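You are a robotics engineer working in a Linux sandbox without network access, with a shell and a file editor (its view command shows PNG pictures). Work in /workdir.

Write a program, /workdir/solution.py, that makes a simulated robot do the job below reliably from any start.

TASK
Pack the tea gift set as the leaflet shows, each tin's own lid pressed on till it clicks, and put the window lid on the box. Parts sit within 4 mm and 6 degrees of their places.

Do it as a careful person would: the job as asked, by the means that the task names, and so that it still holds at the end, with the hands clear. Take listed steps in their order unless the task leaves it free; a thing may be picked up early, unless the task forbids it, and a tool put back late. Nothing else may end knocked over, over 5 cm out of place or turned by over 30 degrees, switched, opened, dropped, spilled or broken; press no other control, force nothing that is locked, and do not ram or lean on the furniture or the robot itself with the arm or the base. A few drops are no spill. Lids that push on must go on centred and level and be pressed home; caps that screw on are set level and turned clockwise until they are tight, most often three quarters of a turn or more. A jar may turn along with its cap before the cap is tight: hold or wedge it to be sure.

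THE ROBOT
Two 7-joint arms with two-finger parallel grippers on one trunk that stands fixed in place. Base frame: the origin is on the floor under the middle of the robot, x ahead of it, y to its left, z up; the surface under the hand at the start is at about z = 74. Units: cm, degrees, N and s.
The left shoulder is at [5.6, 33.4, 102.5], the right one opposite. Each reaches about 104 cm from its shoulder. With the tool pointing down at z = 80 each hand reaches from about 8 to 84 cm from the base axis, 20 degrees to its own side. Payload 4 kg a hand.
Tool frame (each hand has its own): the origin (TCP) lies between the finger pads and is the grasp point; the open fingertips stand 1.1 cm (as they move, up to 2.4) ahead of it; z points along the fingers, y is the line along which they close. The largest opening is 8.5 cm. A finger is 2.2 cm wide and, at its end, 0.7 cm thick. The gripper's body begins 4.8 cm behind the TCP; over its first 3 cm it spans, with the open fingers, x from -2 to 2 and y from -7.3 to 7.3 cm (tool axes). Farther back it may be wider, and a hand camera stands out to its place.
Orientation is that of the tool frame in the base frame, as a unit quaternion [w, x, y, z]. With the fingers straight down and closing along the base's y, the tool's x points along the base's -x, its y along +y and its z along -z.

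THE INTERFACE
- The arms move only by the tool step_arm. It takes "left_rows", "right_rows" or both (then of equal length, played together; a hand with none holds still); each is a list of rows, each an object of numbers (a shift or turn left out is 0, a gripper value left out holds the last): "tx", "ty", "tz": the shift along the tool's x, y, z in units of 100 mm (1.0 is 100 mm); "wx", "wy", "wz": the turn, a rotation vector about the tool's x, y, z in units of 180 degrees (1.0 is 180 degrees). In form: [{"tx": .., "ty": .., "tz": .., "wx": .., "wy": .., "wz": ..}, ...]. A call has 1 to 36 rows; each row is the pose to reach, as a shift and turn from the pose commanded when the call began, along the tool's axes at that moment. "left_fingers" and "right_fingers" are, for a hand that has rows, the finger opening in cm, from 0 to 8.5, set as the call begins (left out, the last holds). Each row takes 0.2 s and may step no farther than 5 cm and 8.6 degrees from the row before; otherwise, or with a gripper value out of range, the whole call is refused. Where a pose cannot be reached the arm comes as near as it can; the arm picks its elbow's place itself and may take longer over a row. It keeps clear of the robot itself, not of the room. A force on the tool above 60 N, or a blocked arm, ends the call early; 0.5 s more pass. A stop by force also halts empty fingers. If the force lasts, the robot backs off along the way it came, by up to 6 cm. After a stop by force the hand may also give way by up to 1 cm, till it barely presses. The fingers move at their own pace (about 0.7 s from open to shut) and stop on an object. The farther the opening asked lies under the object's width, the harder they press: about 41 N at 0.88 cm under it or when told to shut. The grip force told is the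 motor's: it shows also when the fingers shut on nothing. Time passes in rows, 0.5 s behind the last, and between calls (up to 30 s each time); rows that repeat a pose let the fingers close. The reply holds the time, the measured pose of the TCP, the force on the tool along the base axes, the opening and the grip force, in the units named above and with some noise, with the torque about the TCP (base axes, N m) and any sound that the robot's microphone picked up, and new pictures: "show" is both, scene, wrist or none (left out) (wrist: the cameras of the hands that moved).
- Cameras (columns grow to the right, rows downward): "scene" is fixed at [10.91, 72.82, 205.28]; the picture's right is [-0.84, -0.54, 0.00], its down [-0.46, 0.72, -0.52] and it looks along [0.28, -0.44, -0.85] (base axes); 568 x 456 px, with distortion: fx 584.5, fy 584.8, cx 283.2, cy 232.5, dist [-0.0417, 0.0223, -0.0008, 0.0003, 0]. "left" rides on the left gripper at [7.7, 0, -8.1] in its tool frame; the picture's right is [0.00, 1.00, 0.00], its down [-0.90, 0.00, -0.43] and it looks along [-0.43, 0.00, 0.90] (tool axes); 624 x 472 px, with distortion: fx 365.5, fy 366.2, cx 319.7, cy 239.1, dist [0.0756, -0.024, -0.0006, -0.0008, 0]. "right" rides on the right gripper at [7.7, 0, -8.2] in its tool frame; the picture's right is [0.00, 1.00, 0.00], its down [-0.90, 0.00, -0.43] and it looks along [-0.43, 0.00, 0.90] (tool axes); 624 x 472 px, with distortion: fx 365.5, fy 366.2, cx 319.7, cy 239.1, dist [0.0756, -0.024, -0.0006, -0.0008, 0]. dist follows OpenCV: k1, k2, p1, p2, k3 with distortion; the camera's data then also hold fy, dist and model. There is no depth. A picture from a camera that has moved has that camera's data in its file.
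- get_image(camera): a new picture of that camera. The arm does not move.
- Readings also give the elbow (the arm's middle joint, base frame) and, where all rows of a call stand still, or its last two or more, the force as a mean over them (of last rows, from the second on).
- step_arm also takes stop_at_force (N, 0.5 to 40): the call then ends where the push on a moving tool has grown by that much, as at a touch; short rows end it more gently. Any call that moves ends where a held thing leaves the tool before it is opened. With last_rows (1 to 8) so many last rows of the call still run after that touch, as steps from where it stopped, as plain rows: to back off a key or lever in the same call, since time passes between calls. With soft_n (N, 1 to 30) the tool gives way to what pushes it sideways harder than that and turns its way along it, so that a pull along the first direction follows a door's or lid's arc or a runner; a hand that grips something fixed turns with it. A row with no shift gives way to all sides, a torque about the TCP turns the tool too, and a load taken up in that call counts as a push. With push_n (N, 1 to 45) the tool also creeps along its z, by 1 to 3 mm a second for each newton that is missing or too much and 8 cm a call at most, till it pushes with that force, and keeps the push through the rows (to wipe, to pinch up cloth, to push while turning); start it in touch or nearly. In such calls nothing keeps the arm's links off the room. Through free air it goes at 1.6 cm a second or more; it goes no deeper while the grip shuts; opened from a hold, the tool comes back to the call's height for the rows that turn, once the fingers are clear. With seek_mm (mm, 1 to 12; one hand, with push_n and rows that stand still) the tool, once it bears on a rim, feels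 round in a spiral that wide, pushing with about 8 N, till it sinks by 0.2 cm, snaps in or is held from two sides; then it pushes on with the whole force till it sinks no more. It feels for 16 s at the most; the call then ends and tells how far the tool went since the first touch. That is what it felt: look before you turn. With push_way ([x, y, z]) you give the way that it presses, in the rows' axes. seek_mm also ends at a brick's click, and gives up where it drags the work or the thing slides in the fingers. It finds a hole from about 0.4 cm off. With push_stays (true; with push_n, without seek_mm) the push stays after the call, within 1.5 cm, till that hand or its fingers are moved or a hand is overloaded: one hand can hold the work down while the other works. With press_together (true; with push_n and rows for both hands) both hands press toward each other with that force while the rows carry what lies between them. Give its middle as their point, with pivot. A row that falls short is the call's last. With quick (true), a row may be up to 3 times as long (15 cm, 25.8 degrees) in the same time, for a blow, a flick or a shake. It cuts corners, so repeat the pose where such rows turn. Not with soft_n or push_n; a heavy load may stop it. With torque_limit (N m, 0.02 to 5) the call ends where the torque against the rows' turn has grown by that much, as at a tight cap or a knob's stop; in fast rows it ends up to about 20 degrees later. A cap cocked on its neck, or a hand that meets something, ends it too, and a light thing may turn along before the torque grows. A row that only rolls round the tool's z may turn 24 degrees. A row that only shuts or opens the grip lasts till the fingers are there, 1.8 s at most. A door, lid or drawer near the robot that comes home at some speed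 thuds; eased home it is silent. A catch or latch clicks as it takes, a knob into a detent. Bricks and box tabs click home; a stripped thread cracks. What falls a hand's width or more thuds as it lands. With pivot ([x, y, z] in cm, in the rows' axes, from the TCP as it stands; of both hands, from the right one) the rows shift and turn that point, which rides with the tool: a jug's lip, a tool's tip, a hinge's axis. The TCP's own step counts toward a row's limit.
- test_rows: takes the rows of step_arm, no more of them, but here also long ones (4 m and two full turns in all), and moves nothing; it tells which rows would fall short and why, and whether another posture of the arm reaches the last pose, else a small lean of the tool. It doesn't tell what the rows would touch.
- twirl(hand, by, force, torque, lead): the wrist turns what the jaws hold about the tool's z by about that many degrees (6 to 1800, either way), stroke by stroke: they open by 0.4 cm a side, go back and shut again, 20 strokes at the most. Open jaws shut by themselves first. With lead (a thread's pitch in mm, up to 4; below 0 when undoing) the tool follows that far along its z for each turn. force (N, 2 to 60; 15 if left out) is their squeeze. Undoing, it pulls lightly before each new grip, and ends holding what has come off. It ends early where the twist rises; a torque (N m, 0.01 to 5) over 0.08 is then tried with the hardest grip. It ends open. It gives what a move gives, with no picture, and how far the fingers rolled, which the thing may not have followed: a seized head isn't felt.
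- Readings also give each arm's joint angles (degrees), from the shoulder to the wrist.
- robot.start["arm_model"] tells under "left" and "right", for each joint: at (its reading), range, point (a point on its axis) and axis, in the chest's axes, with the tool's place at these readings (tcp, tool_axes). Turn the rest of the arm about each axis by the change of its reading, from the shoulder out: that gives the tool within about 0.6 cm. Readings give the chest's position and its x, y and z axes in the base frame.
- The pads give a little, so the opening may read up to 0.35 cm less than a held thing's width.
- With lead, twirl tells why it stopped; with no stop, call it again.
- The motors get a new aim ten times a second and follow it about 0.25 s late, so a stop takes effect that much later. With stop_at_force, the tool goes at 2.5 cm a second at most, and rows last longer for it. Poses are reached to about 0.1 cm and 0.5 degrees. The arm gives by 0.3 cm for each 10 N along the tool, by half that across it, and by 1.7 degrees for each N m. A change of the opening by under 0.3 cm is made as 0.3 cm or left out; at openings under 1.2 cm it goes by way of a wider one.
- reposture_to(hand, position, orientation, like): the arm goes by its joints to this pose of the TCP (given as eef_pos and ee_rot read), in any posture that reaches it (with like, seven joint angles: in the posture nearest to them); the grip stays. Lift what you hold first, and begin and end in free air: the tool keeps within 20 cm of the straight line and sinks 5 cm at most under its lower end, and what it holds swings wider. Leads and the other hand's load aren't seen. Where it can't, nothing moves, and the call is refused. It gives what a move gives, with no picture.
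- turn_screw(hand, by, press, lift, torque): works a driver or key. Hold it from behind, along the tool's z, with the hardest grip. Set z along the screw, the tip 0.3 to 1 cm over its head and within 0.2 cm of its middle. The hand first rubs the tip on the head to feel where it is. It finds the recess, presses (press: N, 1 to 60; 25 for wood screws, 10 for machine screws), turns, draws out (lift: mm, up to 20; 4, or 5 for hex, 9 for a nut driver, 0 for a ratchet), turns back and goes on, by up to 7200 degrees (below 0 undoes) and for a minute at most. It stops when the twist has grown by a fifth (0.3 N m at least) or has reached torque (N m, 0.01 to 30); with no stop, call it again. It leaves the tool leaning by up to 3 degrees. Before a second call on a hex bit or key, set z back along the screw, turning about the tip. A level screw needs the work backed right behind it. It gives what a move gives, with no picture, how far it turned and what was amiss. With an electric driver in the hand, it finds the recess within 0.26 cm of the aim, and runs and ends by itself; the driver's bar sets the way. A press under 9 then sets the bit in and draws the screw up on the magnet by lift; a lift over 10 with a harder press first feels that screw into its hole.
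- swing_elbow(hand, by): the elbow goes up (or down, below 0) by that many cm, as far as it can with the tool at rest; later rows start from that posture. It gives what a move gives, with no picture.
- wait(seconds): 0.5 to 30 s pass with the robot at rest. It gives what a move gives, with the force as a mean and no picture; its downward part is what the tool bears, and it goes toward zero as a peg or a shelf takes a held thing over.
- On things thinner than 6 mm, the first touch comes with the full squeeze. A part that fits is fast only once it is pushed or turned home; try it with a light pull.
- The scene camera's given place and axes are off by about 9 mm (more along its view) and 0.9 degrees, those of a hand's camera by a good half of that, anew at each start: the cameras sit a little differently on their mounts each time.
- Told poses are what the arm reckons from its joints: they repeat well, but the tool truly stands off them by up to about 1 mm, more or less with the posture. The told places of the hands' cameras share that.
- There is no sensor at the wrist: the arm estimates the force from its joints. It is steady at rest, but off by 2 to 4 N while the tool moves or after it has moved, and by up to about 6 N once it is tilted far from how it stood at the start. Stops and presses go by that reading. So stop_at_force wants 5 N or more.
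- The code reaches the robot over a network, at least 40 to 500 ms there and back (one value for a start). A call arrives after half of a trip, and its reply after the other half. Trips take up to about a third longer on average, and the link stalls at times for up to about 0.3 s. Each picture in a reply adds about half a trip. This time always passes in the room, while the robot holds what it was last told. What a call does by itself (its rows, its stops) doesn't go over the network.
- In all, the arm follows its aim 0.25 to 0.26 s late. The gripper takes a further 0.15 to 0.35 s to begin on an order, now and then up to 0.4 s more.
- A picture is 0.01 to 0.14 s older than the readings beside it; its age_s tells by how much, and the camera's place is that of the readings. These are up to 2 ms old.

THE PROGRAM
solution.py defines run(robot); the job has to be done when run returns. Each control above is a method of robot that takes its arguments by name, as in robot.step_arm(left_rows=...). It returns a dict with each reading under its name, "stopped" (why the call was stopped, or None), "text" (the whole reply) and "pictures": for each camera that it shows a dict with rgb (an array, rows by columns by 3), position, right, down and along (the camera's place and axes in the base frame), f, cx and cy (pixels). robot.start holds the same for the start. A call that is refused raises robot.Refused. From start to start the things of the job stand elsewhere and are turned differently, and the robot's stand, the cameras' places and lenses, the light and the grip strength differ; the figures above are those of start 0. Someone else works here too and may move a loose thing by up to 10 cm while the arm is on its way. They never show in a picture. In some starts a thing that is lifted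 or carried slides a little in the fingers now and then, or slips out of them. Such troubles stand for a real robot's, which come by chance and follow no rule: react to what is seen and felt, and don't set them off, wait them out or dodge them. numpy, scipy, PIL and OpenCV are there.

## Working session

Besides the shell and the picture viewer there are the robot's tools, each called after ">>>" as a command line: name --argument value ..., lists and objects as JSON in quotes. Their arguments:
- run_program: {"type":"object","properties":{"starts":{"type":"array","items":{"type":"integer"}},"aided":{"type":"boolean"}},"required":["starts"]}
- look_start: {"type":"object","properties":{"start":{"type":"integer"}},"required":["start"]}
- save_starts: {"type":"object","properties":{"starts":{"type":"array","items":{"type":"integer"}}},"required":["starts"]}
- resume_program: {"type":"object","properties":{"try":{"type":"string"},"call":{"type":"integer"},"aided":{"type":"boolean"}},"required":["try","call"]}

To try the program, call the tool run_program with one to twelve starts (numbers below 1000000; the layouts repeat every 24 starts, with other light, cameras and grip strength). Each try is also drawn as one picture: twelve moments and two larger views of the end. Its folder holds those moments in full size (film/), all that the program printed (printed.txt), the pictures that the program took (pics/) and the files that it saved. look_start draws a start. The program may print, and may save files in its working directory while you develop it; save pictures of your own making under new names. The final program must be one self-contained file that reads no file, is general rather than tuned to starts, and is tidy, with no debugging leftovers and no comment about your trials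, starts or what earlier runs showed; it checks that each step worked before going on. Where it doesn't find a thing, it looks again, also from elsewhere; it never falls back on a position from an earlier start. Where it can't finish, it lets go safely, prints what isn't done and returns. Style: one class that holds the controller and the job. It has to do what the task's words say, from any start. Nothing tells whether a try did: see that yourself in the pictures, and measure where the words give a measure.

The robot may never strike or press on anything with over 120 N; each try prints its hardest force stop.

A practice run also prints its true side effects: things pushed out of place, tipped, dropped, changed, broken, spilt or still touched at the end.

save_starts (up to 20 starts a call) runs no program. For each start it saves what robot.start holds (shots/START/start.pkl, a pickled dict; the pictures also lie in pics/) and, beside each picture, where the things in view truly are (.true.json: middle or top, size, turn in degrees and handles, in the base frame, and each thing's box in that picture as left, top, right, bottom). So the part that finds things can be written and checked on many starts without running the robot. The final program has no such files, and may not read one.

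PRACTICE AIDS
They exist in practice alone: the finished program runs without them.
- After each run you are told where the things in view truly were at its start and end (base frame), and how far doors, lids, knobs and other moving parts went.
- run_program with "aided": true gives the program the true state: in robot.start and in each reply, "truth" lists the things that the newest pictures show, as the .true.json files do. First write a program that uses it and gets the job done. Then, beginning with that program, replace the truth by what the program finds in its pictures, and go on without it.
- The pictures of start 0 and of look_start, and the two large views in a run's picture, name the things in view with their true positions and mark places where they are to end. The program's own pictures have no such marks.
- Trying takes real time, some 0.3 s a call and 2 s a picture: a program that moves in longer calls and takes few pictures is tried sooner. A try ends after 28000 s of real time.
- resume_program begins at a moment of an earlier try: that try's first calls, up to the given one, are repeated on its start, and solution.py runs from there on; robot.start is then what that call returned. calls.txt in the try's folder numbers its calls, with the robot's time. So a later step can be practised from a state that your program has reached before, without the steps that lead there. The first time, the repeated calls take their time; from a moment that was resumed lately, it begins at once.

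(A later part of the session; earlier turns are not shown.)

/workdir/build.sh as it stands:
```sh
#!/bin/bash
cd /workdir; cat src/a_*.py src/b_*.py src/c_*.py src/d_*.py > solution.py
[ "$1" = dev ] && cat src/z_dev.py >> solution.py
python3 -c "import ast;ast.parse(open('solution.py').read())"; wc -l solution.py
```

```bash
cd /workdir && sed -n 80,150p src/b_vision.py; cat src/c_planning.py
```

```text
def colour_mask(view, names):
    if names not in view.masks:
        hue, saturation, value = cv2.split(view.hsv)
        mask = np.zeros(hue.shape, bool)
        for h0, h1, s0, s1, v0, v1 in (row for name in names for row in COLOURS[name]):
            mask |= (((hue - h0) % 360 <= h1 - h0) & (saturation >= s0) & (saturation <= s1 + 0.01)
                     & (value >= v0) & (value <= v1))
        view.masks[names] = mask.astype(np.float32)
    return view.masks[names]


def colour_votes(views, names, points):
    """For each point, how many views show one of these colours there, and how many can tell."""
    hits = seen = 0
    for view in views:
        pixels = project(view, points)
        clear, hit = sample(view.clear, pixels), sample(colour_mask(view, names), pixels)
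        hits = hits + clear * hit
        seen = seen + clear * np.maximum(hit, 1 - sample(colour_mask(view, ("glare",)), pixels))
    return hits, seen


def colour_share(views, names, points):
    hits, seen = colour_votes(views, names, points[None])
    return hits.sum() / max(seen.sum(), 1e-6)


# ---------------------------------------------------------------------------------- edge models

def edge(points, tangents, change=ANY):
    """Rows of point, tangent and the change of colour toward the tangent's left."""
    return np.c_[points, tangents, np.tile(change, (len(points), 1))]


def strip(size, width, z, change, centre=(0, 0), count=48):
    """Both edges of a narrow band that stands out from what lies beside it."""
    return np.vstack([edge(*ring(np.add(size, side * width / 2), z, centre, count), side * change)
                      for side in (1, -1)])


def pocket_edges(kind, centre, z):
    return edge(*ring(POCKET_SIZE[kind], z, centre), -BRIGHT)


def silhouette(kind, view, pose, count=56):
    hull = cv2.convexHull(project(view, apply(pose, BODY[kind])).astype(np.float32), returnPoints=False)
    path = BODY[kind][np.r_[hull[:, 0], hull[0]]]
    sides = np.diff(path, axis=0)
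    ends = np.r_[0, np.cumsum(norm(sides, axis=1))]
    at = (np.arange(count) + 0.5) * ends[-1] / count
    k = np.searchsorted(ends, at) - 1
    tangents = sides[k] / norm(sides[k], axis=1, keepdims=True)
    return edge(path[k] + (at - ends[k])[:, None] * tangents, tangents)


def edges_of(kind, view, pose):
    """The edges that a part of this kind shows in a view, in its own frame."""
    if kind == "box":
        return strip((13.85, 6.95), 0.32, 4, BRIGHT, count=120)
    if kind == "foam":
        return np.vstack([edge(*ring(footprint(kind), FOAM_HEIGHT, count=140), BRIGHT)]
                         + [pocket_edges(*pocket, FOAM_HEIGHT)[::2] for pocket in pockets()])
    if kind == "cover":
        return np.vstack([edge(*ring(footprint(kind), 4, count=100))]
                         + [strip((4.7, 6.2), 0.24, 4, GOLD_ON_RED, (x, 0), 60) for x in (-8.5, 8.5)])
    if kind == "leaflet":
        half, up = SHEET_WIDTH / 2, np.linspace(0.5, 20, 30)
        rising = np.tile(on_sheet(0, 1) - on_sheet(0, 0), (len(up), 1))
        return np.vstack([edge(on_sheet(np.linspace(-half, half, 40), 0), [(1, 0, 0)] * 40, BRIGHT),
                          edge(on_sheet(half, up), rising, BRIGHT), edge(on_sheet(-half, up), -rising, BRIGHT)])
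    edges = [silhouette(kind, view, pose)]
# ---------------------------------------------------------------------------------- planning

def azimuth(hand, poses):
    return np.degrees(np.arctan2(poses[..., 1, 3] - SHOULDER[hand][1], poses[..., 0, 3] - SHOULDER[hand][0]))


def twist(hand, poses):
    """How far the wrist is rolled from where its camera stands out away from the shoulder."""
    return wrap(SIDE[hand] * (yaw_of(poses) + 180 - azimuth(hand, poses)) + 23) - 23


def between(hand, start, goal, shares):
    """Tool poses on the straight way from start to goal, rolling the way that the wrist allows."""
    roll = SIDE[hand] * (twist(hand, goal) - twist(hand, start)) + azimuth(hand, goal) - azimuth(hand, start)
    lean = turn_of(inv(start) @ upright(0, 0, 0, -roll) @ goal)
    poses = np.array([upright(0, 0, 0, share * roll) @ start @ frame(turn=share * lean) for share in shares])
    poses[:, :3, 3] = start[:3, 3] + np.outer(shares, goal[:3, 3] - start[:3, 3])
    return poses, abs(roll) + norm(lean)


def clearance(poses, spheres, obstacles):
    """For each tool pose, the least room between spheres that ride with the tool and the obstacles."""
    points = spheres[:, :3] @ poses[:, :3, :3].transpose(0, 2, 1) + poses[:, None, :3, 3]
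    room = np.full(len(poses), 9.0)
    for part in obstacles:
        local = apply(inv(part.pose), points)
        if part.kind == "leaflet":
            slope = np.radians(SHEET_SLOPE)
            beside = outside(local, (SHEET_WIDTH / 2, SHEET_DEPTH / 2), (0, SHEET_DEPTH / 2))
            above = local[..., 2] * np.cos(slope) - local[..., 1] * np.sin(slope)
        elif part.kind == "box":
            beside, above = abs(outside(local, (14.05, 7.15))) - 0.35, local[..., 2] - 4
        else:
            half = height(part.kind) / 2
            beside, above = outside(local, footprint(part.kind)), abs(local[..., 2] - half) - half
        gaps = np.where((beside > 0) & (above > 0), np.hypot(beside, above), np.maximum(beside, above))
        room = np.minimum(room, (gaps - spheres[:, 3]).min(1) - (0.8 if part.kind == "leaflet" else 0))
    return room


def strain(hand, poses):
    """How unwelcome tool poses are to the arm; infinite where it can't take them."""
    wrist = poses[:, :3, 3] - WRIST_LENGTH * poses[:, :3, 2] - SHOULDER[hand]
    reach, roll = norm(wrist, axis=1), twist(hand, poses)
    # With the elbow on top, neither the upper arm should stand upright nor the wrist be straight.
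    along = (UPPER_ARM ** 2 - FOREARM ** 2 + reach ** 2) / (2 * reach)
    rise = np.arcsin(wrist[:, 2] / reach) + np.arccos(np.clip(along / UPPER_ARM, -1, 1))
    level = wrist[:, :2] / norm(wrist[:, :2], axis=1, keepdims=True)
    forearm = wrist - UPPER_ARM * np.c_[level * np.cos(rise)[:, None], np.sin(rise)]
    bend = np.degrees(np.arccos((forearm * poses[:, :3, 2]).sum(1) / norm(forearm, axis=1)))
    cost = (0.02 * reach + 0.3 * np.maximum(abs(reach - 50) - 17, 0) + 0.002 * abs(roll + 23)
            + 0.2 * np.maximum(np.degrees(rise) - 72, 0) + 0.2 * np.maximum(22 - bend, 0))
    return np.where((reach > 27) & (reach < 72.3) & (roll > -175) & (roll < 130), cost, np.inf)


def effort(hand, poses, gap, obstacles):
    """The cost of coming down on tool poses from the height of travel."""
    spheres = hand_spheres(gap)
    room = clearance(poses, spheres, obstacles)
    lowest = (poses[:, 2, :3] @ spheres[:, :3].T - spheres[:, 3]).min(1) + poses[:, 2, 3]
    crowding = np.where((room > 0.03) & (lowest > TABLE_Z), 3 * np.maximum(0.7 - room, 0), np.inf)
    return np.maximum(strain(hand, poses), strain(hand, raised(poses, 6))) + crowding + 15 * abs(poses[:, 2, 1])


def holds(kind):
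    """The ways to hold a part: the tool's pose in the part's frame, the width, and the part's lean when set down."""
    grips, lowest, tilts = GRIPS[kind]
    for (x, y, heading, width), tilt in itertools.product(grips, tilts):
        pad = lowest + 0.5 * np.cos(np.radians(tilt)) + 1.1 * np.sin(np.radians(tilt))
        tool = frame((x, y, pad)) @ tool_axes(heading, tilt) @ frame((0, 0, 0.5 - tip_reach(width)))
        yield Record(tool=tool, width=width, lean=np.eye(4), cost=0.05 * tilt + 10 / width)


def righting_holds(kind):
    """The ways to hold a toppled part: across, to turn it up as far as the tool tilts, or end to end, to move it."""
    middle, width = frame((0, 0, height(kind) / 2)), 2 * footprint(kind)[0] - 0.2 * (kind == "cup")
    pad = frame((0, 0, 1.2 - tip_reach(width)))
    for tilt in range(-90, 211, 10):
        lean = tilt - np.clip(tilt, -20, 70)
        yield Record(tool=middle @ tool_axes(0, tilt) @ pad, width=width, lean=frame(turn=(0, lean, 0)),
                     cost=0.12 * abs(lean))
    for tilt, side in itertools.product(TILTS, (90, -90)):
        yield Record(tool=middle @ frame(turn=(side, 0, 0)) @ tool_axes(0, tilt) @ pad, width=height(kind),
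                     lean=frame(turn=(-side, 0, 0)), cost=12)


def variants(kind, pose):
    """The poses that are the same as this one for a part of this kind."""
    step = 6 if kind in ROUND else 360 if kind == "foam" else 180
    return np.array([pose @ upright(0, 0, 0, yaw) for yaw in range(0, 360, step)])


def best_variant(hand, kind, pose, hold, gap, obstacles):
    """The cost and the variant of a part's pose that suits a hand with this hold best."""
    poses = variants(kind, pose)
    costs = effort(hand, poses @ hold.tool, gap, obstacles)
    return costs.min(), poses[np.argmin(costs)]


def route(hand, start, goal, spheres, obstacles):
    """Stations from start to goal; where the straight way is barred, they swerve toward the robot."""
    best = None
    for limit in (999, 74, 68, 62, 56, 50, 44):
        first, last = (shifted(pose, (min(limit - pose[0, 3], 0), 0, 0)) for pose in (start, goal))
        stations = [start, first, last, goal]
        path = np.vstack([between(hand, a, b, np.linspace(0, 1, 14))[0] for a, b in zip(stations, stations[1:])])
        reach = norm(path[:, :3, 3] - WRIST_LENGTH * path[:, :3, 2] - SHOULDER[hand], axis=1)
        room = np.minimum(clearance(path, spheres, obstacles), 73 - reach)
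        margin = room.min() - min(room[0], room[-1], 2)
        if best is None or margin > best[0] + 0.2:
            best = margin, stations[1:]
    return best[1]


def end_first(target, end, above):
    """The foam's pose with one end (1 or -1) dipped to this height above its seat; its sides enter like scissors."""
    return target @ frame((13.42 * end, 0, above), (0, 6 * end, 0)) @ frame((-13.6 * end, 0, 0))


def parked(hand):
    return shifted(tool_axes(0, 0), (48, 52 * SIDE[hand], 98))


def camera_over(hand, point, roll, tilt, distance):
    """The tool pose whose camera has this point in the free part of its picture."""
    pose = tool_axes(azimuth(hand, frame(point)) + SIDE[hand] * roll, tilt)
    return shifted(pose, point - apply(pose, CAMERA_PLACE + distance * np.array([-0.3, 0, 0.954])))
```

```bash
cd /workdir && sed -n 1,300p src/d_packer.py
```

```text
# ---------------------------------------------------------------------------------- the robot

def new_part(kind, name, tea=None, pocket=(0, 0)):
    return Record(kind=kind, name=name, tea=tea, pocket=pocket, pose=None, packed=False)


class TeaSetPacker:
    """Drives the arms and does the job. A step that doesn't work raises RuntimeError."""

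    def __init__(self, robot):
        self.robot, self.reply = robot, robot.start
        self.aim = {hand: self.tool(hand) for hand in SIDE}
        self.correction = {hand: np.zeros(7) for hand in SIDE}
        self.table_rgb = {}
        self.working = None
        self.load = None
        self.ground = []
        self.nudges = itertools.cycle((4, -5, 0, 7))
        self.clicked = False
        self.box, self.leaflet = new_part("box", "box"), new_part("leaflet", "leaflet")
        self.foam, self.cover = new_part("foam", "foam insert"), new_part("cover", "window lid")
        self.tins = {tea: new_part("tin", f"{tea} tin", tea) for tea in TEA_COLOUR}
        self.lids = {tea: new_part("lid", f"{tea} lid", tea) for tea in TEA_COLOUR}
        self.cups = [new_part("cup", f"cup {n + 1}", pocket=at) for n, at in enumerate(CUP_POCKETS)]
        self.scoop = new_part("scoop", "scoop", pocket=SCOOP_POCKET)
        self.parts = [self.foam, *self.tins.values(), *self.lids.values(), *self.cups, self.scoop, self.cover]

    # ------------------------------------------------------------------------------ moving

    def tool(self, hand):
        w, x, y, z = self.reply[f"{hand}_ee_rot"]
        return frame(self.reply[f"{hand}_eef_pos"], Rotation.from_quat([x, y, z, w]).as_rotvec(degrees=True))

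    def gap(self, hand):
        return self.reply[f"{hand}_finger_gap"]

    def obstacles(self, but=None):
        return [part for part in (self.box, self.leaflet, *self.parts) if part is not but and part.pose is not None]

    def call(self, control, **arguments):
        try:
            self.reply = control(**arguments)
        except self.robot.Refused as refusal:
            raise RuntimeError(f"a move was refused: {refusal}") from refusal
        self.clicked |= "snap" in str(self.reply.get("heard"))

    def play(self, hand, poses, fingers=None, look=False, **options):
        """Runs through poses in one call and keeps track of the commanded pose. Tells why it stopped."""
        steps = inv(self.aim[hand]) @ np.array([*poses, poses[-1]])
        rows = [dict(zip(("tx", "ty", "tz", "wx", "wy", "wz"), map(float, (*step[:3, 3] / 10, *turn_of(step) / 180))))
                for step in steps]
        if fingers is not None:
            options[f"{hand}_fingers"] = float(np.clip(fingers, 0, 8.5))
        self.call(self.robot.step_arm, **{f"{hand}_rows": rows}, show="wrist" if look else "none", **options)
        self.aim[hand], stopped = poses[-1], self.reply["stopped"]
        if stopped and "left the tool" in stopped:
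            if self.load:
                self.load.part.pose = self.tool(hand) @ inv(self.load.hold.tool)
            self.aim[hand], self.load = self.tool(hand), None
            raise RuntimeError("it slipped out of the fingers")
        return stopped

    def glide(self, hand, goal, fingers=None, look=False):
        """Moves straight through free air, starting and ending gently."""
        start = self.aim[hand]
        distance, angle = norm(goal[:3, 3] - start[:3, 3]), between(hand, start, goal, [1])[1]
        legs = int(max(distance / 90, angle / 160)) + 1
        share = np.linspace(0, 1, int(1.5 * max(distance / 4.5, angle / 8) / legs) + 3)[1:]
        for leg in range(legs):
            poses = between(hand, start, goal, (leg + share * share * (3 - 2 * share)) / legs)[0]
            stopped = self.play(hand, poses, fingers, look and leg == legs - 1)
            miss = inv(self.aim[hand]) @ self.tool(hand)
            weight = 1 if norm(miss[:3, 3]) > 0.25 else 0.5
            self.aim[hand] = self.aim[hand] @ frame(weight * miss[:3, 3], weight * turn_of(miss))
            if stopped or norm(miss[:3, 3]) > 1.2 or norm(turn_of(miss)) > 5:
                raise RuntimeError(f"the {hand} hand didn't get where it was sent")

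    def swing(self, hand, goal):
        """Takes an empty hand to a pose high above the table by its joints, into an easy posture."""
        x, y, z, w = map(float, Rotation.from_matrix(goal[:3, :3]).as_quat())
        try:
            self.call(self.robot.reposture_to, hand=hand, position=goal[:3, 3].tolist(), orientation=[w, x, y, z],
                      like=EASY_POSTURE)
            self.aim[hand] = self.tool(hand)
        except RuntimeError:
            self.glide(hand, goal)

    def lower(self, hand, goal, look=False):
        """Comes straight down to the goal, slowly at the end, and stops at a touch. Tells whether it did."""
        drop = self.aim[hand][2, 3] - goal[2, 3]
        poses = [raised(goal, z) for z in (*np.arange(drop - 0.5, 1.1, -0.5), 1, 0.7, 0.45, 0.2) if z < drop]
        touched = self.play(hand, [*poses[-34:], goal], look=look, stop_at_force=7)
        if touched:
            self.aim[hand] = raised(goal, self.tool(hand)[2, 3] - goal[2, 3])
        return bool(touched)

    def feel_along(self, hand, stations):
        """Moves slowly through stations and stops at a firm touch."""
        stations = [self.aim[hand], *stations]
        poses = np.vstack([between(hand, a, b, (0.25, 0.5, 0.75, 1, 1))[0] for a, b in zip(stations, stations[1:])])
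        if self.play(hand, poses, stop_at_force=12):
            self.aim[hand] = self.tool(hand)

    def aloft(self, pose):
        """The same tool pose at the height at which the fingers and their load clear the things below."""
        held = self.load and self.load.part
        if held:
            lowest = apply(pose @ inv(self.load.hold.tool), BODY[held.kind])[:, 2].min()
        else:
            lowest = pose[2, 3] + 2.4 * pose[2, 2] - 1.1 * abs(pose[2, 0])
        tops = [top_of(part) + 0.9 for part in self.parts if part is not held and part.pose is not None]
        return raised(pose, max([TRAVEL_Z, *tops]) - lowest)

    def rise(self, hand):
        above = self.aloft(self.aim[hand])
        if above[2, 3] > self.aim[hand][2, 3] + 0.3:
            self.glide(hand, above)

    def spheres(self, hand):
        """The hand and its load, for judging the room around them."""
        spheres = hand_spheres(self.gap(hand))
        if not self.load:
            return spheres
        size, top = footprint(self.load.part.kind), PROFILE[self.load.part.kind][-1][-1]
        skin = np.vstack([ring(np.multiply(size, share), z, count=count)[0]
                          for share, z, count in ((0.2, 0, 8), (0.6, 0, 20), (1, 0, 32), (1, top, 32))])
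        return np.vstack([spheres, np.c_[apply(inv(self.load.hold.tool), skin), np.zeros(len(skin))]])

    def use(self, hand):
        """Has the other hand make way."""
        if self.working not in (None, hand):
            self.park(self.working)
        self.working = hand

    def travel(self, hand, goal, fingers=None, look=False):
        """Goes to a pose at or above the height of travel."""
        self.use(hand)
        self.rise(hand)
        fixtures = [part for part in self.obstacles() if part is self.leaflet]
        *stations, goal = route(hand, self.aim[hand], goal, self.spheres(hand), fixtures)
        for station in stations:
            if min(apart(station, self.aim[hand]), apart(station, goal)) > 0.5:
                self.glide(hand, station, fingers)
        self.glide(hand, goal, fingers, look)

    def park(self, hand):
        """Takes a hand out of the way and unwinds its arm."""
        try:
            self.travel(hand, parked(hand))
        except RuntimeError:
            self.glide(hand, raised(self.aim[hand], 8))
        if np.abs(np.subtract(self.reply[f"{hand}_joint angles"], EASY_POSTURE)).max() > 35:
            self.swing(hand, parked(hand))
        self.working = None

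    # ------------------------------------------------------------------------------ looking

    def view(self, hand):
        """The newest picture of a hand's camera, without what the fingers and the packed foam hide."""
        picture = self.reply["pictures"][hand]
        if hand not in self.table_rgb:
            self.table_rgb[hand] = table_colour(picture)
        view = make_view(picture, self.table_rgb[hand], self.correction[hand])
        view.foam = self.foam.pose if self.foam.packed else None
        fingers = [apply(self.tool(hand), piece) for piece in finger_pieces(self.gap(hand))]
        return without(view, hull_mask(view, fingers, 7 if self.correction[hand].any() else 25))

    def look_at(self, hand, pose, roll, tilt, distance):
        """A picture of a place, with the tool rolled and tilted as nearly as asked as the arm does with ease."""
        options = np.array(list(itertools.product(roll + np.arange(-60, 61, 15), range(0, 51, 10))))
        poses = np.array([camera_over(hand, pose[:3, 3], *option, distance) for option in options])
        costs = effort(hand, poses, 8.5, self.obstacles()) + abs(options - (roll, tilt)) @ (0.03, 0.05)
        try:
            self.travel(hand, poses[np.argmin(costs)], fingers=8.5, look=True)
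        except RuntimeError:
            self.play(hand, [self.aim[hand]], look=True)
        return self.view(hand)

    def overview(self, hand, nudge=0):
        """Pictures of a hand's half of the table from high above."""
        self.use(hand)
        if self.aim[hand][2, 3] < 96:
            self.travel(hand, parked(hand))
        views = []
        for x, y in ((38.6, 13), (38.6, 45), (68.6, 45), (68.6, 13)):
            self.swing(hand, shifted(tool_axes(0, 25.6), (x - nudge, SIDE[hand] * (y + nudge), 111.3)))
            self.play(hand, [self.aim[hand]] * (1 if self.gap(hand) > 8.3 else 5), fingers=8.5, look=True)
            views.append(self.view(hand))
        return views

    def calibrate(self, hand, views):
        """Measures how a hand's camera sits on its mount, from the box's rim seen from several sides."""
        for turn in (0, -30, 20):
            guesses = candidates(views, "box", ("yellow",), TABLE_Z, 6)
            guesses += [] if self.box.pose is None else [self.box.pose]
            box = max(guesses, key=lambda guess: sum(len(m[1]) for m in rim_matches(views, guess)), default=None)
            if box is None or not rim_matches(views, box):
                views = self.overview(hand, 5) + self.overview(hand, -12)
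                continue
            views = views + [self.look_at(hand, raised(box, RIM_HEIGHT), roll + turn, 10, distance)
                             for roll, distance in ((70, 33), (-20, 25), (-110, 30))]
            correction, worst = self.correction[hand], np.inf
            for _ in range(2):
                matches = rim_matches(views, box)
                if len(matches) >= 4:
                    correction, box, worst = solve_camera(matches, box, correction)
                for view in views:
                    set_camera(view, correction)
            if worst < 3:
                self.correction[hand], self.box.pose = correction, box
                return
            views = self.overview(hand, 3)
        raise RuntimeError("the box wasn't found")

    def find(self, part, views, fallen=False):
        """Looks for a loose part in the views and notes its pose. Tells whether it was there."""
        for pose in locate(part, views, fallen):
            taken = (part.kind, "leaflet", "box") if on_table(pose) else (part.kind, "leaflet")
            if not any(covers(other, pose) for other in self.obstacles(but=part) if other.kind in taken):
                part.pose = pose
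                return True
        return False

    def take_stock(self, views, lost=None):
        """Finds the box and the loose parts anew; a lost one may lie anywhere."""
        for box in locate(self.box, views)[:1]:
            self.move_box(min(variants("box", box), key=lambda pose: norm(turn_of(inv(pose) @ self.box.pose))))
        loose = sorted((part for part in self.parts if not part.packed), key=lambda part: part is lost)
        for part in loose:
            part.pose = None
        for part in loose:
            self.find(part, views, fallen=part is lost)

    def look_round(self):
        """Pictures of the whole table, each time from other places."""
        nudge, hands = next(self.nudges), sorted(SIDE, key=lambda hand: hand != self.working)
        return [view for hand in hands for view in self.overview(hand, nudge)]

    def read_leaflet(self, views):
        """Gives the teas their pockets in the leaflet's order and turns the plan of the box as it shows."""
        for _ in range(4):
            order = self.find(self.leaflet, views) and read_order(views, self.leaflet.pose)
            if order:
                for tea, pocket in zip(order, TIN_POCKETS):
                    self.tins[tea].pocket = self.lids[tea].pocket = pocket
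                self.box.pose = min(variants("box", self.box.pose),
                                    key=lambda pose: abs(wrap(yaw_of(pose) - yaw_of(self.leaflet.pose))))
                return
            views = self.look_round()
        raise RuntimeError("the leaflet can't be read")

    def survey(self):
        """Calibrates the cameras, reads the leaflet and finds the parts."""
        views = []
        for hand in SIDE:
            self.swing(hand, parked(hand))
        for hand in SIDE:
            own = self.overview(hand)
            self.calibrate(hand, own)
            views += own
        self.read_leaflet(views)
        self.take_stock(views)
        if any(part.pose is None for part in self.parts):
            self.take_stock(views + self.look_round())
        places = np.array([part.pose[:2, 3] for part in self.obstacles(but=self.leaflet)], np.float32)
        self.ground = [(x, y) for x, y, _ in grid(*WORK_AREA, 3).reshape(-1, 3)
                       if cv2.pointPolygonTest(cv2.convexHull(places), (x, y), True) > -1.5]

    def search(self, part):
        self.take_stock(self.look_round(), lost=part)
        if part.pose is None:
            raise RuntimeError("it wasn't found")

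    def inspect(self, parts):
        """Looks at packed parts from two sides; what doesn't sit at its place counts as loose again."""
        hand = self.working
        across = SIDE[hand] * (yaw_of(self.box.pose) - azimuth(hand, self.box.pose)) % 180 - 90
        views = [self.look_at(hand, raised(self.box.pose, RIM_HEIGHT), across, tilt, 28) for tilt in (0, 50)]
        for part in parts:
            turns = (0, 0, 0) if part.kind in ROUND else (0, 5 if part is self.scoop else 2, 2)
            found = fit_widely(views, part.kind, part.pose, (0.5, 0.5, 0.5, *turns))
            too_high = (apply(found.pose, BODY[part.kind]) - apply(part.pose, BODY[part.kind]))[:, 2].max()
            seen = found.quality > 0.45 and looks_like(part, views, found.pose)
            if not seen or apart(found.pose, part.pose) > 0.7 or too_high > 0.45:
                print(f"{part.name}: it doesn't sit at its place")
                part.packed, part.pose = False, found.pose if seen else None

    # ------------------------------------------------------------------------------ handling

    def place_of(self, part):
        return self.box.pose @ upright(*part.pocket, SEAT_HEIGHT[part.kind])

    def move_box(self, pose):
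        self.box.pose = pose
        for part in self.parts:
            if part.packed:
                part.pose = self.place_of(part)

    def plan(self, part, target=None):
        """The hand and hold with which a part is best taken from where it is and put at the target, or None."""
```

```bash
cd /workdir && sed -n 300,600p src/d_packer.py; cp -r src src_041
```

```text
        """The hand and hold with which a part is best taken from where it is and put at the target, or None."""
        obstacles, plans = self.obstacles(but=part), []
        for hand, hold in itertools.product(SIDE, (righting_holds if toppled(part.pose) else holds)(part.kind)):
            cost, pose = best_variant(hand, part.kind, part.pose, hold, hold.width + 1.6, obstacles)
            if cost < np.inf and target is not None:
                cost += best_variant(hand, part.kind, target, hold, hold.width + 0.5, obstacles)[0]
            plans.append(Record(hand=hand, hold=hold, pose=pose, cost=cost + hold.cost))
        return min((plan for plan in plans if plan.cost < np.inf), key=lambda plan: plan.cost, default=None)

    def take(self, part, plan):
        """Looks at a part from close above, grips it and makes sure that it is held."""
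        hand, hold = plan.hand, plan.hold
        self.travel(hand, self.aloft(plan.pose @ hold.tool), fingers=hold.width + 1.6, look=True)
        views = [self.view(hand)]
        span = (0, 0, 0, 0 if part.kind in ROUND else 3) if on_table(plan.pose) else (0.3, 2, 2, 3)
        found = fit_widely(views, part.kind, plan.pose, (0.8, 0.8, *span), level_axes(part.kind, plan.pose))
        if found.quality < (0.42 if looks_like(part, views, found.pose) else 0.75):
            raise RuntimeError("it isn't where it was")
        part.pose = found.pose
        self.glide(hand, self.aloft(part.pose @ hold.tool))
        if self.lower(hand, part.pose @ hold.tool):
            raise RuntimeError("the fingers met something")
        soft = part.kind == "foam"
        self.play(hand, [self.aim[hand]] * 4, fingers=hold.width - (1.8 if soft else 0.95), look=True)
        # The fingers centre and align the part; only the misses along their faces remain.
        miss = inv(part.pose @ hold.tool) @ self.tool(hand)
        hold.tool = hold.seen = hold.tool @ frame(miss[:3, 3] * (1, 0, 1), turn_of(miss) * (0, 1, 0))
        self.load = Record(part=part, hand=hand, hold=hold)
        seen = self.sight_load(self.view(hand))
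        filled = soft or abs(self.gap(hand) - hold.width) < 0.4
        if not filled or seen is None or norm((inv(seen) @ hold.tool)[:3, 3]) > 0.7:
            self.release(1.6)
            raise RuntimeError("the fingers didn't get it well")
        small = part.kind not in ("foam", "cover")
        hold.tool, hold.seen = hold.tool @ frame((0, (inv(hold.tool) @ seen)[1, 3], 0)) if small else seen, seen

    def sight_load(self, view):
        """The tool's pose in the frame of the held part as a picture shows it, or None."""
        part, hand, hold = self.load.part, self.load.hand, self.load.hold
        pads = apply(hold.seen, (0, 0, 1.5))
        centre = upright(*pads[:2], FOAM_HEIGHT if part.kind == "foam" else pads[2], yaw_of(hold.seen))
        squash = strained(1 - self.gap(hand) / hold.width if part.kind == "foam" else 0)
        guess = self.tool(hand) @ inv(hold.seen) @ centre @ squash @ inv(centre)
        found = fit_widely([view], part.kind, guess, SLIDE[part.kind], centre)
        if found.quality < 0.38:
            return None
        # A squashed thing keeps its size across the squash, which tells how far from the camera it is.
        pose, eye = found.pose @ centre, view.camera[:3, 3]
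        pose[:3, :3], strain = polar(pose[:3, :3])
        pose[:3, 3] = eye + (pose[:3, 3] - eye) / np.linalg.eigvalsh(strain[:2, :2])[-1]
        return centre @ inv(pose) @ self.tool(hand)

    def follow_load(self, view):
        """Notes how the held part has slid in the fingers since it was last seen."""
        part, hand, hold = self.load.part, self.load.hand, self.load.hold
        seen = self.sight_load(view)
        if seen is not None:
            slide = seen @ inv(hold.seen)
            if norm(apply(slide, BODY[part.kind]) - BODY[part.kind], axis=1).max() > 0.12:
                hold.tool, hold.seen = slide @ hold.tool, seen
        part.pose = self.tool(hand) @ inv(hold.tool)
        return seen is not None

    def target_edges(self, part):
        """The edges, in the box's frame, of what a part goes into or onto."""
        if part.kind in ("foam", "cover"):
            return edges_of("box", None, None)
        if part.kind == "lid":
            return edge(*ring((2.3,), 5.2, part.pocket))
        return pocket_edges(part.kind, part.pocket, SEAT_HEIGHT["foam"] + FOAM_HEIGHT)

    def vantage(self, goal, view, tool):
        """A pose above the goal, shifted so that the camera sees past its load where that goes.

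        `view` was taken with the load in hand and the tool at `tool`.
        """
        part, hand = self.load.part, self.load.hand
        view, edges = past(view, [part]), self.target_edges(part)
        shifts = grid(-12, 12, -12, 12, 1.5).reshape(-1, 3)
        poses = np.array([shifted(self.aloft(goal), shift) for shift in shifts])
        points = np.array([apply(tool @ inv(pose) @ self.box.pose, edges[:, :3]) for pose in poses])
        seen = sample(cv2.erode(view.clear, np.ones((25, 25)), borderValue=0), project(view, points))
        fixing = np.linalg.eigvalsh(np.einsum("pe,ei,ej->pij", seen, edges[:, 3:5], edges[:, 3:5]))[:, 0]
        room = clearance(poses, self.spheres(hand), self.obstacles(but=part))
        costs = (0.5 * np.minimum(strain(hand, poses), 99) + 99 * (room < 0.3) + 0.12 * norm(shifts, axis=1)
                 - 5 * np.sqrt(np.maximum(fixing, 0) / (fixing.max() + 1e-6)))
        return poses[np.argmin(costs)]

    def measure_target(self, view):
        """Measures the box and, from the place's own edges, the pose at which the load is to end."""
        part = self.load.part
        standing = [other for other in self.parts if other.packed and other is not self.foam]
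        edges = [edges_of("box", None, None)]
        if self.foam.packed:
            edges += [self.target_edges(other) for other in self.parts
                      if other.kind in POCKET_SIZE and not other.packed]
        box = fit_widely([past(view, [part, *standing])], np.vstack(edges), self.box.pose, (0.8, 0.8, 0, 0, 0, 3))
        if box.quality < 0.5:
            raise RuntimeError("the box isn't where it was")
        self.move_box(box.pose)
        if part.kind in ("foam", "cover"):
            return self.place_of(part)
        view = past(view, [part, *(other for other in standing if other.pocket != part.pocket)])
        if part.kind == "lid":
            tin = self.tins[part.tea]
            near = fit([view], "tin", tin.pose, (0.2, 0.2, 0, 0, 0, 0))
            near.pose = near.pose @ inv(tin.pose) @ box.pose
        else:
            near = fit([view], self.target_edges(part), box.pose,
                       (0.2, 0.2, 0, 0, 0, 1 if part.kind == "scoop" else 0), upright(*part.pocket, 0))
        if near.quality < 0.3:
            raise RuntimeError("its place isn't free")
        return near.pose @ upright(*part.pocket, SEAT_HEIGHT[part.kind])

    def dip_foam(self, target):
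        """Slides the foam into the box, one end first. Tells whether that end got past the rim."""
        hand, hold = self.load.hand, self.load.hold
        end, rim = np.sign(hold.tool[0, 0]), RIM_HEIGHT - SEAT_HEIGHT["foam"]
        over = end_first(target, end, rim + 0.5) @ hold.tool
        for pose in (self.aloft(over), raised(over, 0.5), over):
            self.glide(hand, pose)
        self.play(hand, [raised(over, -drop) for drop in (0.3, 0.6, 0.8, 1, 1.1, 1.1)], look=True)
        if not self.follow_load(self.view(hand)):
            raise RuntimeError("it doesn't sit well in the fingers")
        corners = apply(inv(target) @ self.foam.pose, [(13.6 * end, 6.7, 0), (13.6 * end, -6.7, 0)])
        if corners[:, 2].max() > rim - 0.25:
            return False
        self.feel_along(hand, [pose @ hold.tool for pose in (
            end_first(target, end, 1.8), end_first(target, end, 0.5), raised(target, 0.5))])
        return True

    def slide_scoop(self, target):
        """Lowers the scoop short of its slot and slides it up to the slot's far end. Gives the target from there."""
        hand, along = self.load.hand, self.box.pose[:3, 0]
        short = shifted(target @ self.load.hold.tool, -0.35 * along)
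        self.glide(hand, self.aloft(short))
        self.lower(hand, raised(short, 0.2))
        self.feel_along(hand, [shifted(self.aim[hand], 0.6 * along)])
        return shifted(target, 0.2 * along)

    def put_in(self):
        """Carries the load to its place in the box, lowers it till it sits and lets it go."""
        part, hand, hold = self.load.part, self.load.hand, self.load.hold
        gripped, tool = self.view(hand), self.tool(hand)
        target = best_variant(hand, part.kind, self.place_of(part), hold, hold.width + 0.5, self.obstacles(part))[1]
        turn = inv(self.place_of(part)) @ target
        vantage = self.vantage(target @ hold.tool, gripped, tool)
        for nudge in (0, 0.12, -0.12, 0.24, -0.24)[:5 if part is self.foam else 3]:
            self.travel(hand, vantage, look=True)
            view = self.view(hand)
            if not self.follow_load(view):
                raise RuntimeError("it doesn't sit well in the fingers")
            target = self.measure_target(view) @ turn
            across = target[:3, 1] if part is self.foam else np.cross((target @ hold.tool)[:3, 1], (0, 0, -1))
            tried = shifted(target, nudge * across)
            if part is self.foam:
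                if not self.dip_foam(tried):
                    continue
            elif part is self.scoop:
                tried = self.slide_scoop(tried)
            else:
                self.glide(hand, self.aloft(tried @ hold.tool))
            self.lower(hand, raised(tried @ hold.tool, -0.35), look=True)
            self.follow_load(self.view(hand))
            if part.pose[2, 3] - target[2, 3] < 0.4 * LEDGE_HEIGHT[part.kind]:
                self.release(0.5)
                part.pose = target
                return
        raise RuntimeError("it doesn't go into its place")

    def release(self, play):
        hand, width = self.load.hand, self.load.hold.width
        self.load = None
        self.play(hand, [self.aim[hand]] * 4, fingers=width + play)

    def onward(self, part, poses):
        """For each pose on the table, the cost of the best way to take a part from there to its place."""
        obstacles, costs = self.obstacles(but=part), np.full(len(poses), np.inf)
        for hand, hold in itertools.product(SIDE, holds(part.kind)):
            cost = best_variant(hand, part.kind, self.place_of(part), hold, hold.width + 0.5, obstacles)[0] + hold.cost
            if cost < np.inf:
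                costs = np.minimum(costs, cost + effort(hand, poses @ hold.tool, hold.width + 1.6, obstacles))
        return costs

    def set_down(self):
        """Puts the load on a free piece of the table, from where it is easily packed."""
        part, hand, hold = self.load.part, self.load.hand, self.load.hold
        lean, obstacles = rested(part.kind, hold.lean, 0), self.obstacles(but=part)
        places = np.array([upright(x, y, TABLE_Z, yaw) for x, y in self.ground for yaw in range(0, 360, 30)])
        places = places[np.isfinite(strain(hand, places @ lean @ hold.tool))
                        & (outside(apply(inv(self.box.pose), places[:, :3, 3]), footprint("box")) > 0)]
        spots = places @ lean
        room = clearance(spots @ hold.tool, self.spheres(hand), obstacles)
        costs = (effort(hand, spots @ hold.tool, hold.width + 1.6, obstacles) + 4 * np.maximum(2.5 - room, 0)
                 + 0.4 * np.minimum(self.onward(part, places), 30)
                 + 0.1 * norm(spots[:, :2, 3] - self.box.pose[:2, 3], axis=1))
        for _ in range(3):
            spot = spots[np.argmin(costs)]
            self.travel(hand, self.aloft(spot @ hold.tool))
            self.lower(hand, raised(spot @ hold.tool, -0.3))
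            if self.tool(hand)[2, 3] - (spot @ hold.tool)[2, 3] < 0.9:
                break
            costs += 99 * (norm(spots[:, :2, 3] - spot[:2, 3], axis=1) < 8)
        self.release(1.6)
        part.pose = None if toppled(part.pose) else spot

    def press(self, lid, hand):
        """Presses a lid down with the shut fingers, harder and harder, till it clicks."""
        self.rise(hand)
        top = raised(lid.pose, height("lid"))
        options = []
        for tilt in (0, 7, 14, 21, 28):
            tip = Record(tool=tool_axes(0, tilt) @ frame((0.9 * (tilt > 0), 0, -tip_reach(0))))
            cost, pose = best_variant(hand, "lid", top, tip, 0, self.obstacles(lid))
            options.append((cost + 0.1 * tilt, pose @ tip.tool))
        goal = min(options, key=lambda option: option[0])[1]
        self.travel(hand, self.aloft(goal), fingers=0)
        self.play(hand, [self.aim[hand]] * 2)
        self.lower(hand, raised(goal, -0.5))
        touch = self.aim[hand]
        for depth in np.arange(1, 4.6, 0.5):
            if self.clicked or self.reply[f"{hand}_ft_force"][2] > 45:
                break
            self.play(hand, [raised(touch, 0.25 - depth), raised(touch, -depth)])
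        if not self.clicked:
            raise RuntimeError("it didn't click")

    def fetch(self, part):
        """Takes a part so that it can be put in; by way of the table if it has fallen or no hand can do both."""
        for _ in range(4):
            if part.pose is None:
                self.search(part)
            plan = self.plan(part, self.place_of(part)) if on_table(part.pose) else None
            if plan:
                return self.take(part, plan)
            plan = self.plan(part)
            if plan is None:
                raise RuntimeError("no hand reaches it")
            self.take(part, plan)
            self.set_down()
        raise RuntimeError("no hand reaches both it and its place")

    def pack(self, part):
        for _ in range(ATTEMPTS):
            try:
                self.fetch(part)
                self.clicked = False
                self.put_in()
                if part.kind == "lid":
                    self.press(part, self.working)
                part.packed = True
                return
            except RuntimeError as trouble:
                print(f"{part.name}: {trouble}")
                if self.load:
                    self.set_down()
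                part.pose = None
        raise RuntimeError(f"the {part.name} couldn't be packed")

    def pack_all(self, parts, shown):
        """Packs parts in their order, till those that show from outside are seen at their places."""
        for _ in range(4):
            for part in parts:
                if not part.packed:
                    self.pack(part)
            self.inspect(shown)
            if all(part.packed for part in parts):
                return
        raise RuntimeError("not everything stays in its place")

    def withdraw(self):
        """Sets down what is still held and takes the hand away."""
        try:
            if self.load:
                self.set_down()
            if self.working:
                self.park(self.working)
        except RuntimeError as trouble:
            print(f"While withdrawing: {trouble}")

    def run(self):
        try:
            self.survey()
            self.pack_all(self.parts[:-1], shown=[*self.cups, self.scoop])
            self.pack_all([self.cover], shown=[self.cover])
        except RuntimeError as trouble:
            print(f"Stopped: {trouble}")
        self.withdraw()
        missing = [part.name for part in self.parts if not part.packed]
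        print(f"Not packed: {', '.join(missing)}" if missing else "The set is packed and closed.")


def run(robot):
    TeaSetPacker(robot).run()
```

```bash
cd /workdir && ./build.sh && awk 'length>120' solution.py | wc -l && grep -n "truth\|open(\|pickle" solution.py | head; cat t15.py | head -60
```

```text
1406 solution.py
0
"usage: t15.py gainR,gainG,gainB[,blur] [starts]  offline survey with a synthetic camera change"
from dv import *
def name_of(p): return NAMES.get(p.kind) or (f"{p.tea} tea tin" if p.kind=="tin" else f"{p.tea} tin lid")
g=[float(x) for x in sys.argv[1].split(',')]; gain=np.array(g[:3]); blur=g[3] if len(g)>3 else 0
good=0
for name,S,T in surveys([int(a) for a in sys.argv[2:]]):
    if len(S)<2: continue
    s=offline(); views=[]; out=[]
    try:
        for h in S:
            R=S[h]
            if abs(R[0][h+'_eef_pos'][1])>30: R=[R[1],R[0]]+R[2:]
            for r in R:
                p=r['pictures'][h]; im=p['rgb'].astype(np.float32)
                if blur: im=cv2.GaussianBlur(im,(0,0),blur)
                p['rgb']=np.clip(im*gain,0,255).astype(np.uint8)
            V=[view_of(s,r,h) for r in R]
            it=iter(V[4:]); s.look_at=lambda *a: next(it)
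            s.calibrate(h,V[:4]); views+=V[:4]
    except Exception as e: print(name,'CALIB',repr(e)); continue
    order=s.find(s.leaflet,views) and read_order(views,s.leaflet.pose)
    if order!=list(TEA_COLOUR): out.append(f'leaflet {order}')
    s.take_stock(views)
    for p in s.parts:
        if p.pose is None: out.append(p.name+' MISSING'); continue
        e=min([norm(p.pose[:2,3]-t['centre'][:2]) for t in T if t['name']==name_of(p)]+[99])
        q=fit(views,p.kind,p.pose,(0.2,0.2,0,0,0,0)).quality
        if (e>0.4 and not (e>5 and q>0.8)) or q<0.55: out.append(f'{p.name} e{e:.1f} q{q:.2f}')
    if out: print(name,out,flush=True)
    else: good+=1
print(sys.argv[1],'good',good)
```

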